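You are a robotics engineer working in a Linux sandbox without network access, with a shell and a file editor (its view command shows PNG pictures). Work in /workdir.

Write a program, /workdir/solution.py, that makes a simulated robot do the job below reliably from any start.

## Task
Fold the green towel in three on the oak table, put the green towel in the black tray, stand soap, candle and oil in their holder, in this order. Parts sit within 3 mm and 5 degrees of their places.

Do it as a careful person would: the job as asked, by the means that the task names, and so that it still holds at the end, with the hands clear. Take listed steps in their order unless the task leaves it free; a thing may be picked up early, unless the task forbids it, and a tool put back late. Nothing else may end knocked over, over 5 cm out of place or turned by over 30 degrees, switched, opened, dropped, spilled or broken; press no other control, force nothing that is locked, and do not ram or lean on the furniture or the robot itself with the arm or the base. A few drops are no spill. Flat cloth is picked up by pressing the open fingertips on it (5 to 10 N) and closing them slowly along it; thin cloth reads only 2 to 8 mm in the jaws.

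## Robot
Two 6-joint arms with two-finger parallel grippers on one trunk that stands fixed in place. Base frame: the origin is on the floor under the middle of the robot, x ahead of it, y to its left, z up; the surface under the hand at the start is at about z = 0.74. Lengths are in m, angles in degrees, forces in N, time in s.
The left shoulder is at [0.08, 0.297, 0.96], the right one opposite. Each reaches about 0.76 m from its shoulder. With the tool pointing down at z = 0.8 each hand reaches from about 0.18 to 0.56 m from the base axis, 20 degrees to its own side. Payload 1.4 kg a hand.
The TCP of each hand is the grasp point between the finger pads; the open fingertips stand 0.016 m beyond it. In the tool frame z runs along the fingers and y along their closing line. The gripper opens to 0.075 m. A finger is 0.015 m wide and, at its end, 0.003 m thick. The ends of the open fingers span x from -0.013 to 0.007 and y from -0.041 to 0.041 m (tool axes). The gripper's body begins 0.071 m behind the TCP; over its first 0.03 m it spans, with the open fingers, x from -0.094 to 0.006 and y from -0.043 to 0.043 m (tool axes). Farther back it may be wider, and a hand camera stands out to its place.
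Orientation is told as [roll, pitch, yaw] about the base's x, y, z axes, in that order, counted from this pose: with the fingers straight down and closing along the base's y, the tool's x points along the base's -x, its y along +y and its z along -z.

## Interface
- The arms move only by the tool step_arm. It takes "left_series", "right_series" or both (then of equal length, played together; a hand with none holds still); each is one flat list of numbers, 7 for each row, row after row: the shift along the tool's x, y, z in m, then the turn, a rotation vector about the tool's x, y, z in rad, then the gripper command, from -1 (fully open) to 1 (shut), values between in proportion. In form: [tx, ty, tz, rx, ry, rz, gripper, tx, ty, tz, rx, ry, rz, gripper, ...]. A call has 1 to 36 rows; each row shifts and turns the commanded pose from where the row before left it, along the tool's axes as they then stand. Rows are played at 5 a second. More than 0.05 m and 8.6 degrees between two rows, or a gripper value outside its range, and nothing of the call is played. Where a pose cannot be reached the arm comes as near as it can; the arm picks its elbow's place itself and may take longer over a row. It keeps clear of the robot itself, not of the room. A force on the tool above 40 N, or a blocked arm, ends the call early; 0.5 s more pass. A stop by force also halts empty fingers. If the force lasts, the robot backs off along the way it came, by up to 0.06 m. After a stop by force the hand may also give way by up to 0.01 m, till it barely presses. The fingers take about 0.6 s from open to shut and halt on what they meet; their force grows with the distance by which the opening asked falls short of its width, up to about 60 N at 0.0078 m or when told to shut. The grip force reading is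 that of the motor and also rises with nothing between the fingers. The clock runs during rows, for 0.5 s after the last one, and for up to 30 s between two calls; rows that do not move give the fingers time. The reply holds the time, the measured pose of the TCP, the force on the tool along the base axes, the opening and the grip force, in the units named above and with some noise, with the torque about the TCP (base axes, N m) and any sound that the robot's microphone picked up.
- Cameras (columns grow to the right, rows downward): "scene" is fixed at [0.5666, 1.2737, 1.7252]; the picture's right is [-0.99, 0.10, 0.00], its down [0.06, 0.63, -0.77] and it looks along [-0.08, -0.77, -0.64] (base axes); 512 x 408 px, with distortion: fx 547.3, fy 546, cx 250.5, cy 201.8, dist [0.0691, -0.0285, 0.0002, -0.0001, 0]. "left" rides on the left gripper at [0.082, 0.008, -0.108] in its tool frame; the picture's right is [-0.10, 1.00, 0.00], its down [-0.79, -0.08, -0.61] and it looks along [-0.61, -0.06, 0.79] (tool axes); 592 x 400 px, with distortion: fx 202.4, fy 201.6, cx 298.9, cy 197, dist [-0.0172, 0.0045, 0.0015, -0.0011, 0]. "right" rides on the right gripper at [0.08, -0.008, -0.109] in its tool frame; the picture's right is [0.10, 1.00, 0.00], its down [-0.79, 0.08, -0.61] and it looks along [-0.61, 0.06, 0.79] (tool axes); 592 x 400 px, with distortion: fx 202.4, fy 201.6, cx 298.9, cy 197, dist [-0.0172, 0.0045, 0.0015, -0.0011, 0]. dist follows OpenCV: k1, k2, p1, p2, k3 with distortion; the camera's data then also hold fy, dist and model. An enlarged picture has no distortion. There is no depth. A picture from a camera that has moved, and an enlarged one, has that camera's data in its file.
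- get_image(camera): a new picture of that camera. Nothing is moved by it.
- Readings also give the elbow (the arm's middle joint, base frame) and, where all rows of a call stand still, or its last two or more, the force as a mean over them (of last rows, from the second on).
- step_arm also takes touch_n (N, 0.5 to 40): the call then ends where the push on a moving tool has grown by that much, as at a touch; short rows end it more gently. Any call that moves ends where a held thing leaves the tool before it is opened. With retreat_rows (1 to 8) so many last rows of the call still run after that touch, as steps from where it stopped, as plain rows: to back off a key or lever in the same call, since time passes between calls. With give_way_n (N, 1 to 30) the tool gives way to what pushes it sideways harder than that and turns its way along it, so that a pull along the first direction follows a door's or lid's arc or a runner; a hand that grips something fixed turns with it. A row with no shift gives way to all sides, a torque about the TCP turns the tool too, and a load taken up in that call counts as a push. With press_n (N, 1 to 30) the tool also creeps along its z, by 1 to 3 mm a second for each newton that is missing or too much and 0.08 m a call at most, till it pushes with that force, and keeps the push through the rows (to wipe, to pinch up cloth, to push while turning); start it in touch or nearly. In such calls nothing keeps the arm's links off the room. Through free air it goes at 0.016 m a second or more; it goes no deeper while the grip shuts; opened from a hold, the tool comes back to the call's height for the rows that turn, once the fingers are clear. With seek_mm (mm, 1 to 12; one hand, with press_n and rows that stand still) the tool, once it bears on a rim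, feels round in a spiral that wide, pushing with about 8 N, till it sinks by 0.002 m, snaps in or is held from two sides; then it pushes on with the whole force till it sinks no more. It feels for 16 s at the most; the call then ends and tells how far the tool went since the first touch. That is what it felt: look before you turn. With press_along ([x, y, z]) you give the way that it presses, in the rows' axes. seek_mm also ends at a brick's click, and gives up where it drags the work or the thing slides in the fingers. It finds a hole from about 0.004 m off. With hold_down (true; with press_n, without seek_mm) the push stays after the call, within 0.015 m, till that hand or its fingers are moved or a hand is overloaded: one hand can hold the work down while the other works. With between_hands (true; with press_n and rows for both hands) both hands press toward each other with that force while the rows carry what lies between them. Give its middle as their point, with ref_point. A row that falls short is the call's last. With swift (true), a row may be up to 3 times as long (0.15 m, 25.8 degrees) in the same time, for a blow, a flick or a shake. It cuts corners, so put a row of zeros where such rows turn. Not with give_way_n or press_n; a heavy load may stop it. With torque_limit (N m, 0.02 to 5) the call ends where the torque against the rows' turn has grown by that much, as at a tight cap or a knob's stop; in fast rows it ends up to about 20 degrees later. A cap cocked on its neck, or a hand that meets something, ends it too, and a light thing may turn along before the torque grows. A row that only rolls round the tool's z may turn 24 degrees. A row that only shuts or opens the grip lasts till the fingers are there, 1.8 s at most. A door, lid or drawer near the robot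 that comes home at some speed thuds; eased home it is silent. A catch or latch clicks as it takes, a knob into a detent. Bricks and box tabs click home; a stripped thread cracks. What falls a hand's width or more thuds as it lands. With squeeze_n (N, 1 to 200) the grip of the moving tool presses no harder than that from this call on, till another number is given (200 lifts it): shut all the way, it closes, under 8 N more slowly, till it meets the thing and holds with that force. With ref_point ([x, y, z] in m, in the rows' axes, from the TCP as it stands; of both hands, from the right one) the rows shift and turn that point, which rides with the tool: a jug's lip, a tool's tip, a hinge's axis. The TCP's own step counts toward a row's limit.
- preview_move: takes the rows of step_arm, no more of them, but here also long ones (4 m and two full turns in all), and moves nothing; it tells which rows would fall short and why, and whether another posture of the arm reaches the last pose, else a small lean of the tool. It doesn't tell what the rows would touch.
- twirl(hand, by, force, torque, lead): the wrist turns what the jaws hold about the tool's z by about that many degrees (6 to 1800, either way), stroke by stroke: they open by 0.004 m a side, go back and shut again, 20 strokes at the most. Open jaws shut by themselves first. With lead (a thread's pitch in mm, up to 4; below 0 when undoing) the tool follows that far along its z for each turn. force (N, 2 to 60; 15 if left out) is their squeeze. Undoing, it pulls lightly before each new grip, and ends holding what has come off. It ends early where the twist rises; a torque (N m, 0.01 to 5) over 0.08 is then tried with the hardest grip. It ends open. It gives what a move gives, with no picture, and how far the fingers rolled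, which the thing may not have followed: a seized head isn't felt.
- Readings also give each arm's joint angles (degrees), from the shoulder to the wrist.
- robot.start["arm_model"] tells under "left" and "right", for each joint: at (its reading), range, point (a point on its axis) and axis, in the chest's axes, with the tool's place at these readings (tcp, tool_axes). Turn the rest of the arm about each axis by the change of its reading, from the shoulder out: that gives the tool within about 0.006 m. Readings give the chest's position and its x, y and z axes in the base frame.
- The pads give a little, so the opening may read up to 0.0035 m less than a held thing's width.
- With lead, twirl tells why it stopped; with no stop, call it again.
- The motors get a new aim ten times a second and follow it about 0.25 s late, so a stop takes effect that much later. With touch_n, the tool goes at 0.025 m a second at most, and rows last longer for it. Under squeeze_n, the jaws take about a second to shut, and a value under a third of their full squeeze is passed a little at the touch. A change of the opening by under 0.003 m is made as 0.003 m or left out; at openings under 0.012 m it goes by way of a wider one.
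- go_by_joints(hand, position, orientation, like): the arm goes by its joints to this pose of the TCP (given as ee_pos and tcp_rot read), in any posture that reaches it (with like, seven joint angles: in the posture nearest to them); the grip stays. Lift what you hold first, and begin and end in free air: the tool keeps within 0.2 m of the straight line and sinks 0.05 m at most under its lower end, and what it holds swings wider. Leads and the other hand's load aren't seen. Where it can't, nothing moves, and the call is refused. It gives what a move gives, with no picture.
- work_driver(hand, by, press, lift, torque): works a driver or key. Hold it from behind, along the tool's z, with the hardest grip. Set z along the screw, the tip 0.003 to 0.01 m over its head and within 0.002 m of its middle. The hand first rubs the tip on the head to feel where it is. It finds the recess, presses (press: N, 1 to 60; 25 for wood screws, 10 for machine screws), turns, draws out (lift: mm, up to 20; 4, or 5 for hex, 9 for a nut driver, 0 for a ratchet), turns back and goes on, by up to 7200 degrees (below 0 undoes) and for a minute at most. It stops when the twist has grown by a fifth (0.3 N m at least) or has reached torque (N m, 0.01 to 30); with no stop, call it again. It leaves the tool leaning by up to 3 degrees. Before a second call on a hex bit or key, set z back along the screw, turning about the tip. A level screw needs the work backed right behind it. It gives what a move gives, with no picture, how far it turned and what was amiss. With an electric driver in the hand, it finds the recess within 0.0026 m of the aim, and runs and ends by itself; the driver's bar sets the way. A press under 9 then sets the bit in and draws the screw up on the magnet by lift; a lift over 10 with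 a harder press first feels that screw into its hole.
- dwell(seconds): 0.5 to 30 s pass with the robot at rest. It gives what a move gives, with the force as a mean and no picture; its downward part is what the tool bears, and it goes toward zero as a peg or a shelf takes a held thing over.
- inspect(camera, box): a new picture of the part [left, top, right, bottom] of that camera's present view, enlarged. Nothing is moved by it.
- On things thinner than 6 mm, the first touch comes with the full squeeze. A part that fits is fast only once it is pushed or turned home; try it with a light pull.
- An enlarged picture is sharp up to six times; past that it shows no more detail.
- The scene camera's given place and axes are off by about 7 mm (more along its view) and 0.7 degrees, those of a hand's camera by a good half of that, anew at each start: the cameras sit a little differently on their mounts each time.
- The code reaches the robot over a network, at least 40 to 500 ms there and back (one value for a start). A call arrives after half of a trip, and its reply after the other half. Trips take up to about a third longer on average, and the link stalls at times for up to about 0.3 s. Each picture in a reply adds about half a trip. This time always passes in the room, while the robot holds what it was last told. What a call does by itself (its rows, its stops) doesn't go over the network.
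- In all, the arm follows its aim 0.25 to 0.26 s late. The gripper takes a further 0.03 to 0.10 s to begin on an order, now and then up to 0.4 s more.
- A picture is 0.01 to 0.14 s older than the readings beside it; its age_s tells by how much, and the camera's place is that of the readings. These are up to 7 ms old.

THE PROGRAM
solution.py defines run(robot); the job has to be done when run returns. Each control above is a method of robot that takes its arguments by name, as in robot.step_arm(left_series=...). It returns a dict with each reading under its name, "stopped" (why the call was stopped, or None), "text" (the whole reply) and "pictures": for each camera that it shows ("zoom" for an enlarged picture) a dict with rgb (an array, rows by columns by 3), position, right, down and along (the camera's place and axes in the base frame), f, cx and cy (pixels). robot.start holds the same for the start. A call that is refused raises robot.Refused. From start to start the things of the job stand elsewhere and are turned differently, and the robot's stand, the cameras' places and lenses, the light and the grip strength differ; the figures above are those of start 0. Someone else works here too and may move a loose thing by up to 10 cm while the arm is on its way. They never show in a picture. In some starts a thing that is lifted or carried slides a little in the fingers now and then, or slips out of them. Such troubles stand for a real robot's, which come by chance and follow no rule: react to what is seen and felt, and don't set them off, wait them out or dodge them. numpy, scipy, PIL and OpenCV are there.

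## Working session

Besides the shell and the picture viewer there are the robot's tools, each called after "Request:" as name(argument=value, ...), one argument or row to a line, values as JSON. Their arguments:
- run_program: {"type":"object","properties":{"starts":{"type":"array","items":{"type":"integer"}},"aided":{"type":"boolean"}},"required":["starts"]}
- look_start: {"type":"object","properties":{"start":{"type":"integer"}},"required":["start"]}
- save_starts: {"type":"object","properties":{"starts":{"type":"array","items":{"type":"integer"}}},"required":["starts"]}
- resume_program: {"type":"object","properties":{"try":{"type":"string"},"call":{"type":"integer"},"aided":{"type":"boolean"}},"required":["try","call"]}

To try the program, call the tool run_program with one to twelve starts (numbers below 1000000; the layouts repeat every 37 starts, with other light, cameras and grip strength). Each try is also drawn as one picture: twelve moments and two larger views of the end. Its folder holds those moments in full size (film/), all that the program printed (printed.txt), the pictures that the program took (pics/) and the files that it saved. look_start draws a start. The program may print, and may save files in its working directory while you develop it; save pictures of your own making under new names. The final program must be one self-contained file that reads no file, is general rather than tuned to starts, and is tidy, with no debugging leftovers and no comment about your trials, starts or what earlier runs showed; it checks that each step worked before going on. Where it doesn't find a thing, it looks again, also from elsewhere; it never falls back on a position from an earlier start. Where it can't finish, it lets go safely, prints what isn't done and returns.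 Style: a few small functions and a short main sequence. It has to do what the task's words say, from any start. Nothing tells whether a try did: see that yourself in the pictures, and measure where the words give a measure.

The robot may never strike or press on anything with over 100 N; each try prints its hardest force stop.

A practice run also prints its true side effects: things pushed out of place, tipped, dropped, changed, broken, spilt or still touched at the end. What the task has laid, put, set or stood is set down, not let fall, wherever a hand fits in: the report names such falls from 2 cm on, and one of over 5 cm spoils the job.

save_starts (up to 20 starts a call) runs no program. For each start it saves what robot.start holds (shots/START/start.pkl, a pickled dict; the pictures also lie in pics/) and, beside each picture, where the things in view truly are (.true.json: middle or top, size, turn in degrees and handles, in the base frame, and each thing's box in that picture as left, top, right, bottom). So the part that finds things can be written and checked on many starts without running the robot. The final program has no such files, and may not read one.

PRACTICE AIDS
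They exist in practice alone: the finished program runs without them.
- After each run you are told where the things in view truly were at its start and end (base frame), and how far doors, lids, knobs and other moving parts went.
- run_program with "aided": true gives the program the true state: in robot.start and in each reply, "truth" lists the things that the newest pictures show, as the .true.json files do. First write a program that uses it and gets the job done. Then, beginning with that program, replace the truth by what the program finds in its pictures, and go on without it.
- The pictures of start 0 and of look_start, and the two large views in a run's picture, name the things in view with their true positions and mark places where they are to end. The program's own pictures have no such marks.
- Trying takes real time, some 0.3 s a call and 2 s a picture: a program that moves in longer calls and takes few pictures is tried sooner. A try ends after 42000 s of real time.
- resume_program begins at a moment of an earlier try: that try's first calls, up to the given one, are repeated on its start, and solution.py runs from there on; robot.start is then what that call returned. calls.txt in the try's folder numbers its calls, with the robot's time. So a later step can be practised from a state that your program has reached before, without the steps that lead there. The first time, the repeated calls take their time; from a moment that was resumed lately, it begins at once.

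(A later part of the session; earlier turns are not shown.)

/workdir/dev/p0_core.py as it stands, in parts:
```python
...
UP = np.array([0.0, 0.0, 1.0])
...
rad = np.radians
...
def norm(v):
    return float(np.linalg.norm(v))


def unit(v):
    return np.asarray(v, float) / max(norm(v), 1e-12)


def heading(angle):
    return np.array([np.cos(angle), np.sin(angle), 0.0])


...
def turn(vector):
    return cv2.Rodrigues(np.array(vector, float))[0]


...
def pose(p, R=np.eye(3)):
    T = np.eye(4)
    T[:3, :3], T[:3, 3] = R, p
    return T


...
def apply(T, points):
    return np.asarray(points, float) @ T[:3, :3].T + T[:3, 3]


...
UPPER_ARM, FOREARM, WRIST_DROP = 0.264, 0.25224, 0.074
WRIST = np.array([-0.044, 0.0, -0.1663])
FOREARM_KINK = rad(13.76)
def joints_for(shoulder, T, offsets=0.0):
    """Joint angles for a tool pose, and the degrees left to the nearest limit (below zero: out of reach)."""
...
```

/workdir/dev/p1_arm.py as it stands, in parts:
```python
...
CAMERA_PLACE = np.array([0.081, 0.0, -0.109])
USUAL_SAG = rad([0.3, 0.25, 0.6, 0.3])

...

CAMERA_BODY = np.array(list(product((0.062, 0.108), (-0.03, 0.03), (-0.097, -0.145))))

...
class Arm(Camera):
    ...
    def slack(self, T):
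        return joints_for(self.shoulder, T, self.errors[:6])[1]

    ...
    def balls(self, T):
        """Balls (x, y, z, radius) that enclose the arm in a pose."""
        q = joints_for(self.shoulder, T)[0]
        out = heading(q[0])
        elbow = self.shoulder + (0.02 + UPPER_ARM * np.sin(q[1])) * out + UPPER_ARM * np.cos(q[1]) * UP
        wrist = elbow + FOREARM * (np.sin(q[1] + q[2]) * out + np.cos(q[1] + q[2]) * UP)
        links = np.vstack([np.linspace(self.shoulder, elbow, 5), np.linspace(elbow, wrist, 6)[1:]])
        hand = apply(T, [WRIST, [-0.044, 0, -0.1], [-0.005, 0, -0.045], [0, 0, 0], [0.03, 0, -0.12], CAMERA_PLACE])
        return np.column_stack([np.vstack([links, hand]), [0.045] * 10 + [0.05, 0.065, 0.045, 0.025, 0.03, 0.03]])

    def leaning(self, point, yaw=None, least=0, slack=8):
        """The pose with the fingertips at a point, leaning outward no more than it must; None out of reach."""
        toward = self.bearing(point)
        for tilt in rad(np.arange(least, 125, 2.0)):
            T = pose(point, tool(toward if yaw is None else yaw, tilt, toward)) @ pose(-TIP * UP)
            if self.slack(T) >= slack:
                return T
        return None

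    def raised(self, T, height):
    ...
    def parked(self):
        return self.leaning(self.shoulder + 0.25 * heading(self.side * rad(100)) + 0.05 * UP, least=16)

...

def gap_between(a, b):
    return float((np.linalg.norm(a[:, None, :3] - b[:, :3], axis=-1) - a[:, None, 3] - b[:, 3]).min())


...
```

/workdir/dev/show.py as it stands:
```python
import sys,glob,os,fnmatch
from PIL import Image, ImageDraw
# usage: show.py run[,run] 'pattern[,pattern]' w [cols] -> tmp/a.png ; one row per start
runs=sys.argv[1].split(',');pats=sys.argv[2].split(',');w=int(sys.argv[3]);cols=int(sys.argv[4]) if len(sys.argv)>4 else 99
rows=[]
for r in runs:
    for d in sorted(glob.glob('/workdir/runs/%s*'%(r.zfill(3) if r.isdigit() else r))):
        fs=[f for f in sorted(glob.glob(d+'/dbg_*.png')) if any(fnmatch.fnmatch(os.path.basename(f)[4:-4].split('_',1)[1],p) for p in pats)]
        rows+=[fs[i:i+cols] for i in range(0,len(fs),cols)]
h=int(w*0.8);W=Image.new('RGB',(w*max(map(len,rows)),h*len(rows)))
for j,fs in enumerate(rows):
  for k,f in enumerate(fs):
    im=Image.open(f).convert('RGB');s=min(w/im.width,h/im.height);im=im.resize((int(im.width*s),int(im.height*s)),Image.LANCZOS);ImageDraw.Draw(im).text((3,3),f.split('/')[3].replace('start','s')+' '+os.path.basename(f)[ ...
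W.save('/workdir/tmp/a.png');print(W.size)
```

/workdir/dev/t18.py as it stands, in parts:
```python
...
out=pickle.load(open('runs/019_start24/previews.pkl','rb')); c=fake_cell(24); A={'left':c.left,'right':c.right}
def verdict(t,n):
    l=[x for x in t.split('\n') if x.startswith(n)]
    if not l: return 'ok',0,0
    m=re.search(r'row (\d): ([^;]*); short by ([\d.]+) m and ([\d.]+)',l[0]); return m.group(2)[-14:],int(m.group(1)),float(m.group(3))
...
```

View /workdir/tmp/a.png

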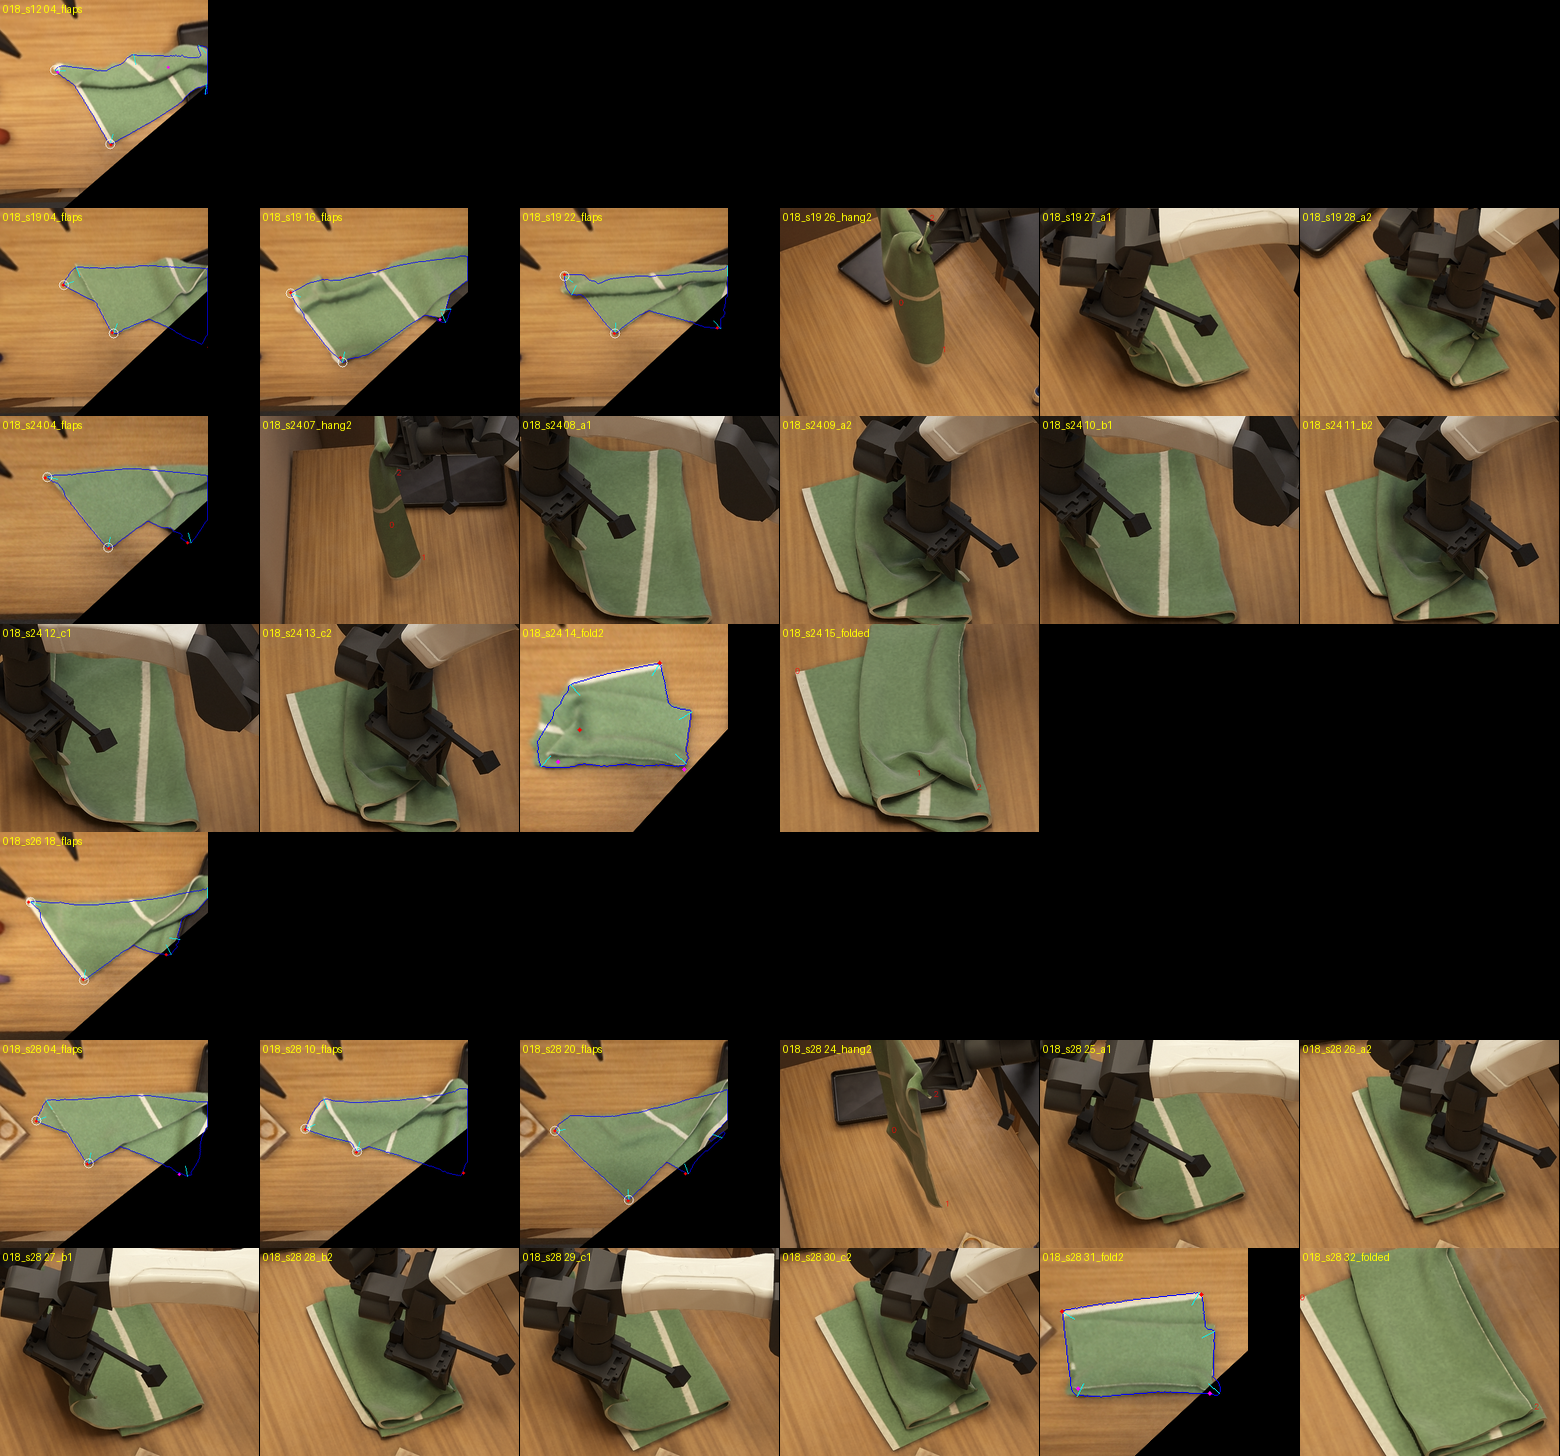

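```bash
cd /workdir
cat > dev/t19.py <<'E'
exec(open('/workdir/dev/t18.py').read().split("if __name__")[0])
print(collections.Counter((verdict(r['text'],'left')[0],verdict(r['text'],'right')[0]) for g,_,r in out[350:]))
print([r['text'] for g,_,r in out[350:] if 'every' not in r['text']][:3])
D=[]
for g,_,r in out[350:]:
    vs=[verdict(r['text'],n) for n in A]
    if any('body' in v[0] or 'end' in v[0] for v in vs): continue
    D.append((g['left'],g['right'],any(v[0]!='ok' for v in vs),max(v[2] for v in vs)))
def frames(arm,T):
    q=joints_for(arm.shoulder,T)[0]; o=heading(q[0])
    el=arm.shoulder+(0.02+UPPER_ARM*np.sin(q[1]))*o+UPPER_ARM*np.cos(q[1])*UP
    wr=el+FOREARM*(np.sin(q[1]+q[2])*o+np.cos(q[1]+q[2])*UP)
    pitch=q[1]+q[2]+q[3]+FOREARM_KINK-np.pi
    return el,wr,pose(apply(T,WRIST),turn(q[0]*UP)@turn([0,pitch,0])),T
F=[[np.array(x) for x in zip(*[frames(a,d[i]) for d in D])] for i,a in enumerate(c.arms)]
bad=np.array([d[2] for d in D]); print(len(D),bad.sum())
def ap(T,p): return T[:,:3,:3]@np.array(p)+T[:,:3,3]
def balls(f,x):
    el,wr,W,T=f
    P=[el+(wr-el)*s for s in np.linspace(0,1,6)]+[ap(W,[0,0,0]),ap(W,[x[0],0,x[1]]),ap(T,[x[2],0,-0.09]),ap(T,[-0.005,0,-0.045]),ap(T,[0,0,0]),ap(T,[0.03,0,-0.12]),ap(T,CAMERA_PLACE)]
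    return np.stack(P,1),np.r_[[x[3]]*5,x[4],x[5],x[6],x[7],0.04,0.025,0.015,x[8]]
def gaps(x):
    (a,r),(b,_)=balls(F[0],x),balls(F[1],x)
    return (np.linalg.norm(a[:,:,None]-b[:,None],axis=-1)-r[:,None]-r).min((1,2))
x0=np.array([0.07,0,-0.044,0.04,0.045,0.045,0.04,0.06,0.02])
def loss(x): g=gaps(x); return np.logaddexp(0,np.where(bad,g,-g)/0.003).sum()+(((x-x0)/0.01)**2).sum()*0.3
r=optimize.minimize(loss,x0,method='Powell'); print(r.x,r.fun); g=gaps(r.x); print(np.sort(g[bad])[-12:],np.sort(g[~bad])[:12])
# body
rows=[]
for g_,_,r_ in out[:350]:
    T=g_['left']; v=verdict(r_['text'],'left')
    if 'end' in v[0] or joints_for(c.left.shoulder,T)[1]<0: continue
    f=[np.array([x]) for x in frames(c.left,T)]; P,rr=balls(f,r.x); P=P[0][5:]; rr=rr[5:]
    rows.append((v[0]!='ok',(P[:,0]-rr).min(),(P[:,2]-rr)[np.argmin(P[:,0]-rr)],P[np.argmin(P[:,0]-rr),1],np.maximum(P[:,0]-rr-0.13,P[:,2]-rr-0.89).min()))
rows=np.array(rows); print(rows[rows[:,0]>0][np.argsort(-rows[rows[:,0]>0,4])][:12]); print(rows[rows[:,0]==0][np.argsort(rows[rows[:,0]==0,4])][:12])
E
python dev/t19.py
```

```text
Counter({('ok', 'ok'): 378, ('ok', "e robot's body"): 57, (' the other arm', ' the other arm'): 36, (' the other arm', 'ok'): 11, ('ok', ' the other arm'): 7, ("e robot's body", "e robot's body"): 4, (' the other arm', "e robot's body"): 3, ('ok', ' the shoulder)'): 2, ("e robot's body", ' the other arm'): 1, ("e robot's body", 'ok'): 1})
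['left hand would fall short: row 3 (row 3: the arm would meet the other arm; short by 0.08 m and 15.0 degrees; another posture of the arm reaches the last pose)\nright hand would fall short: row 3 (row 3: the arm would meet the other arm; short by 0.043 m and 13.0 degrees; another posture of the arm reaches the last pose)', "right hand would fall short: row 3 (row 3: the arm would meet the robot's body; short by 0.026 m and 9.0 degrees; no clear posture reaches the last pose from here)", 'left hand would fall short: row 3 (row 3: the arm would meet the other arm; short by 0.005 m and 1.0 degrees; another posture of the arm reaches the last pose)']
434 56
[ 0.057  0.016 -0.004  0.035  0.048  0.041  0.043  0.041  0.01 ] 73.46846870179905
[-0.006 -0.006 -0.005 -0.005 -0.002 -0.001  0.001  0.007  0.01   0.018  0.031  0.065] [-0.013 -0.012 -0.009 -0.003 -0.003 -0.003 -0.003 -0.001  0.001  0.003  0.003  0.004]
[[ 1.     0.156  1.022  0.037  0.05 ]
 [ 1.     0.169  0.85   0.415  0.039]
 [ 1.     0.132  1.022 -0.115  0.035]
 [ 1.     0.164  0.786 -0.253  0.034]
 [ 1.     0.158  0.849  0.164  0.028]
 [ 1.     0.157  0.751 -0.122  0.027]
 [ 1.     0.097  1.013 -0.188  0.026]
 [ 1.     0.084  0.979 -0.114  0.025]
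 [ 1.     0.127  0.934  0.118  0.014]
 [ 1.     0.092  0.903  0.326  0.012]
 [ 1.     0.14   0.806  0.161  0.01 ]
 [ 1.     0.138  0.855  0.041  0.008]]
[[ 0.     0.027  0.897  0.595 -0.06 ]
 [ 0.     0.098  1.02   0.191 -0.013]
 [ 0.     0.094  1.079  0.463  0.001]
 [ 0.     0.123  0.932 -0.221  0.008]
 [ 0.     0.139  0.872  0.176  0.009]
 [ 0.     0.13   1.088 -0.126  0.009]
 [ 0.     0.071  1.023  0.12   0.009]
 [ 0.     0.147  0.875  0.087  0.017]
 [ 0.     0.089  1.065  0.485  0.017]
 [ 0.     0.01   0.946  0.169  0.019]
 [ 0.     0.149  0.886  0.016  0.019]
 [ 0.     0.151  0.893  0.161  0.021]]
```

```bash
cd /workdir && python dev/show.py 018_start26,018_start16,018_start24 'held,seat,placed' 300 5; grep -n -B6 -A2 "FAILED stand_in_holder the left" runs/018_start24/log.txt | cut -c1-220; grep -n -B4 -A1 "FAILED stand_in_holder a move" runs/018_start24/log.txt | cut -c1-200
```

```text
(1500, 2160)
167-TRUE ('candle', array([0.9, 1. ]), np.float64(0.0155), np.float64(-56.0))
168-  #226 t=347/797 L12 [0.016 0.551 1.034] w57.9 F[0 2 2]   
169-PLAN oil left tilt 15 0.033 0.94 0.69
170-  #230 t=353/802 L22 [0.196 0.48  0.846] w74.8 F[ 0 -1  1]   
171-pick 0.93 [1.4 0.1]
172-  #233 t=355/804 L9 [0.197 0.48  0.833] w62.8 F[-1 -1  2]   
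173:FAILED stand_in_holder the left hand did not get where it was sent ['stand_in_holder', 'pick', 'move']
174-  #234 t=356/805 L4 [0.197 0.48  0.833] w74.5 F[0 1 0] R4 [ 0.022 -0.547  1.029] w74.5 F[-1  0 -1]   
175-  #235 t=361/808 L22 [0.016 0.55  1.032] w74.5 F[ 0 -2 -3]   
138-  #189 t=305/756 L2 [0.285 0.529 0.782] w75.0 F[0 0 1]   
139-  #190 t=308/759 L3 [0.285 0.529 0.781] w45.1 F[1 1 0] {'squeeze_n': 20}  
140-  #191 t=310/760 L3 [0.287 0.528 0.84 ] w44.9 F[ 1  1 -1]   
141-  #192 t=312/762 L14 [0.325 0.527 0.897] w21.6 F[1 1 0]  stopped in row 4 (left hand): the held thing left the tool; the commanded pose is now the measured one 
142:FAILED stand_in_holder a move was stopped: stopped in row 4 (left hand): the held thing left the tool; the commanded pose is now the measured one ['stand_in_holder', 'bring', 'move']
143-  #193 t=314/762 L4 [0.325 0.527 0.897] w75.0 F[-1  0  0] R4 [ 0.022 -0.547  1.029] w74.5 F[1 0 0]   
```

View /workdir/tmp/a.png

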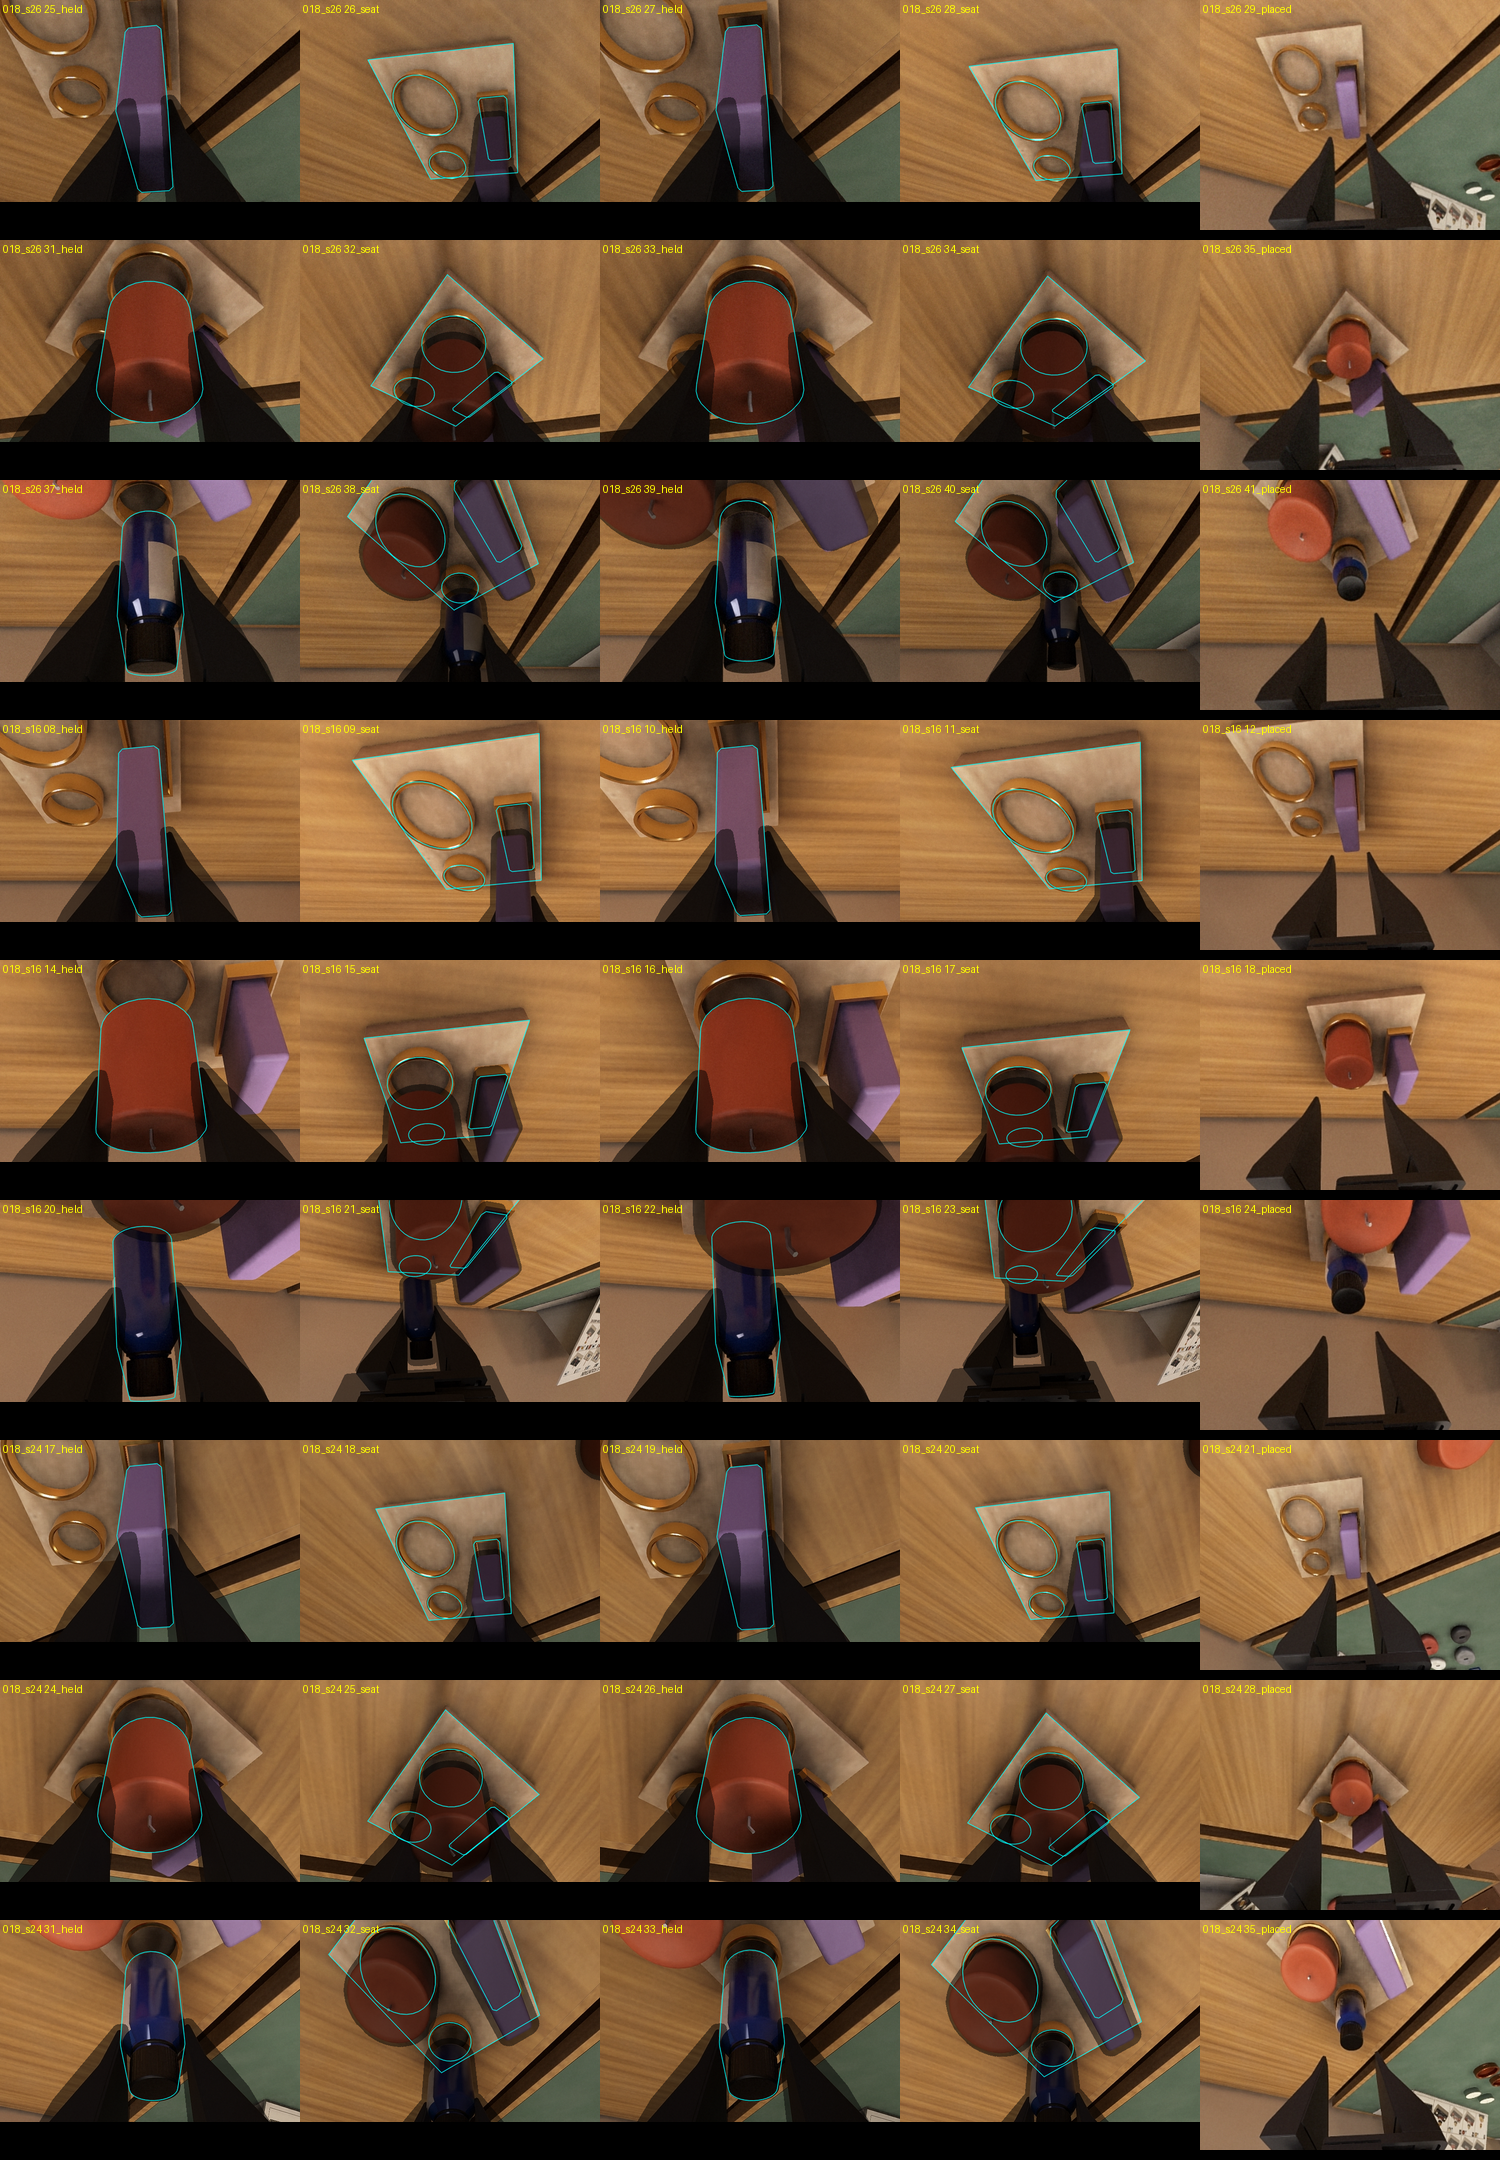

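```bash
cd /workdir && cp -r dev dev_018 && python - <<'E'
import re
p='dev/p1_arm.py'; s=open(p).read()
s=s.replace("CAMERA_BODY = np.array(list(product((0.062, 0.108), (-0.03, 0.03), (-0.097, -0.145))))","CAMERA_BODY = np.array(list(product((0.064, 0.1), (-0.024, 0.024), (-0.095, -0.13))))")
s=s.replace('''        hand = apply(T, [WRIST, [-0.044, 0, -0.1], [-0.005, 0, -0.045], [0, 0, 0], [0.03, 0, -0.12], CAMERA_PLACE])
        return np.column_stack([np.vstack([links, hand]), [0.045] * 10 + [0.05, 0.065, 0.045, 0.025, 0.03, 0.03]])
''','''        hand = apply(T, [WRIST, [-0.044, 0, -0.1], [-0.005, 0, -0.045], [0, 0, 0], [0.03, 0, -0.12], CAMERA_PLACE])
        motor = hand[0] + 0.06 * np.cross(unit(hand[0] - wrist), heading(q[0] + np.pi / 2))
        return np.column_stack([np.vstack([links, motor, hand]), [0.045] * 12 + [0.062, 0.042, 0.025, 0.02, 0.02]])

    def reaches(self, T, slack=8):
        """Whether a pose lies well within the joints' ranges and keeps the hand off the robot's body."""
        if self.slack(T) < slack:
            return False
        hand = self.balls(T)[10:]
        beyond = np.maximum(np.abs(hand[:, :3]) - BODY, 0)
        return bool(np.all(np.linalg.norm(beyond, axis=1) > hand[:, 3]))
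''')
s=s.replace("USUAL_SAG = rad(","BODY = np.array([0.165, 0.42, 1.05])\nUSUAL_SAG = rad(")
s=s.replace('''def gap_between(a, b):
    return''','''def gap_between(poses):
    """How far the two arms keep from each other in the given poses."""
    a, b = (arm.balls(T) for arm, T in poses.items())
    return''')
open(p,'w').write(s)
E
cat > dev/t19.py <<'E'
exec(open('/workdir/dev/t18.py').read().split("if __name__")[0])
G=[];B=[]
for g,_,r in out:
    vs={n:verdict(r['text'],n) for n in g}
    for n in g:
        if c.left.slack(g[n]) if 0 else A[n].slack(g[n])<1: continue
        if vs[n][0]=='ok' or 'body' in vs[n][0]:
            h=A[n].balls(g[n])[10:]; d=np.abs(h[:,:3])-BODY; d=np.linalg.norm(np.maximum(d,0),axis=1)+np.minimum(d.max(1),0)-h[:,3]
            B.append((vs[n][0]!='ok',d.min(),*h[np.argmin(d),:3],np.argmin(d),vs[n][1],vs[n][2]))
    if len(g)==2 and not any('body' in v[0] or 'end' in v[0] for v in vs.values()):
        G.append((gap_between({A[n]:g[n] for n in g}),any('other' in v[0] for v in vs.values()),max(v[1] for v in vs.values()),max(v[2] for v in vs.values())))
G=np.array(G);B=np.array(B)
b=G[G[:,1]>0]; print(b[np.argsort(-b[:,0])][:8]); print(np.percentile(G[G[:,1]==0,0],[0,1,5,10,20]))
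b=B[B[:,0]>0]; print(b[np.argsort(-b[:,1])][:12]); print(np.sort(B[B[:,0]==0,1])[:40:3])
for a in c.arms: print(a.reaches(a.parked()))
E
python dev/t19.py; cat dev/t16.py dev/t17.py
```

```text
[[-0.005  1.     3.     0.08 ]
 [-0.006  1.     3.     0.01 ]
 [-0.008  1.     3.     0.009]
 [-0.009  1.     3.     0.005]
 [-0.011  1.     3.     0.008]
 [-0.013  1.     3.     0.009]
 [-0.017  1.     3.     0.007]
 [-0.018  1.     3.     0.009]]
[-0.05  -0.034 -0.002  0.01   0.025]
[[ 1.     0.003  0.188 -0.132  0.935  6.     3.     0.005]
 [ 1.    -0.001  0.189 -0.253  0.811  4.     3.     0.025]
 [ 1.    -0.006  0.179  0.415  0.859  6.     3.     0.02 ]
 [ 1.    -0.008  0.182 -0.122  0.776  4.     3.     0.033]
 [ 1.    -0.009  0.218 -0.209  0.942  2.     3.     0.023]
 [ 1.    -0.011  0.174  0.192  0.863  6.     3.     0.015]
 [ 1.    -0.012  0.215 -0.064  0.908  2.     3.     0.04 ]
 [ 1.    -0.017  0.21   0.035  0.93   2.     3.     0.004]
 [ 1.    -0.017  0.168 -0.129  0.895  6.     3.     0.012]
 [ 1.    -0.018  0.167  0.164  0.859  6.     3.     0.018]
 [ 1.    -0.019  0.208 -0.264  0.905  2.     3.     0.073]
 [ 1.    -0.026  0.159  0.282  0.848  6.     3.     0.037]]
[-0.129 -0.115 -0.098 -0.085 -0.079 -0.075 -0.073 -0.068 -0.063 -0.061 -0.057 -0.055 -0.052 -0.049]
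True
True
exec(open('/workdir/dev/off.py').read())
ims=[]
def true_cell(st):
    c=fake_cell(st); f=sorted(glob.glob(f'shots/{st}/pics/*scene*.true.json'))[0]; tr=json.load(open(f)); tr=tr if isinstance(tr,list) else tr['things']
    for n,t in true_things(tr).items(): c.things[n].T=t.T
    if c.table.T is None: c.table.T=cell_table(c)
    return c,tr
def cell_table(c):
    v=c.scene.view_of(c.robot.start['pictures']['scene'])
    return best_rectangle(v, c.table, v.mask("wood") * 0.5, rad(np.arange(-60, 61, 2)), 0.012)[1]
if __name__=='__main__':
  for st in range(37):
    c,tr=true_cell(st); t0=time.time(); lane=choose_lane(c)
    im=np.full((250,180,3),255,np.uint8)
    px=lambda p:(np.stack([(np.asarray(p)[...,0]+0.0)*180,(0.62-np.asarray(p)[...,1])*180],-1)).round().astype(np.int32)
    for n,col in (('table',(200,140,60)),('tray',(0,0,0)),('holder',(120,120,120)),('soap',(200,80,200)),('candle',(255,60,0)),('oil',(0,0,255))):
        t=c.things[n]; cv2.polylines(im,[px(apply(t.T,rectangle(t.size)))],True,col,2 if n!='table' else 1)
    P,S=patch(lane,0,2*THIRD); cv2.polylines(im,[px(apply(P,rectangle(S)))],True,(0,160,0),1)
    reach=[norm((apply(lane, [2 * THIRD, arm.side * HOLD, 0]) - arm.shoulder)[:2]) for arm in c.arms]
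    cv2.putText(im,'%d c%.0f r%.2f n%d'%(st,lane_cost(c,lane),max(reach),sum(in_the_way(c,lane,c.things[n].middle) for n in ITEMS)),(3,14),0,0.5,(255,0,0),1); ims.append(im)
  print(time.time()-t0); sheet(ims,10,180)
__name__='x'
exec(open('/workdir/dev/t16.py').read())
for st in range(37):
    c,tr=true_cell(st); out=[]
    for n in ITEMS:
        it=c.things[n]; ch=best_transfer(c,it,seat_of(c,it),c.arms)
        if ch is None: out.append('%s NONE(%d,%d)'%(n,len(best_holds(c,c.left,it,it.T,.03)),len(best_holds(c,c.left,it,seat_of(c,it),.012))))
        else: out.append('%s%d/%d c%.1f'%(ch[1].name[0],np.degrees(np.arccos(-ch[3].T[2,2]))+.5,ch[3].width*1000,ch[0]))
        it.T=seat_of(c,it)
    print(st,' '.join(out),end=' | ')
```

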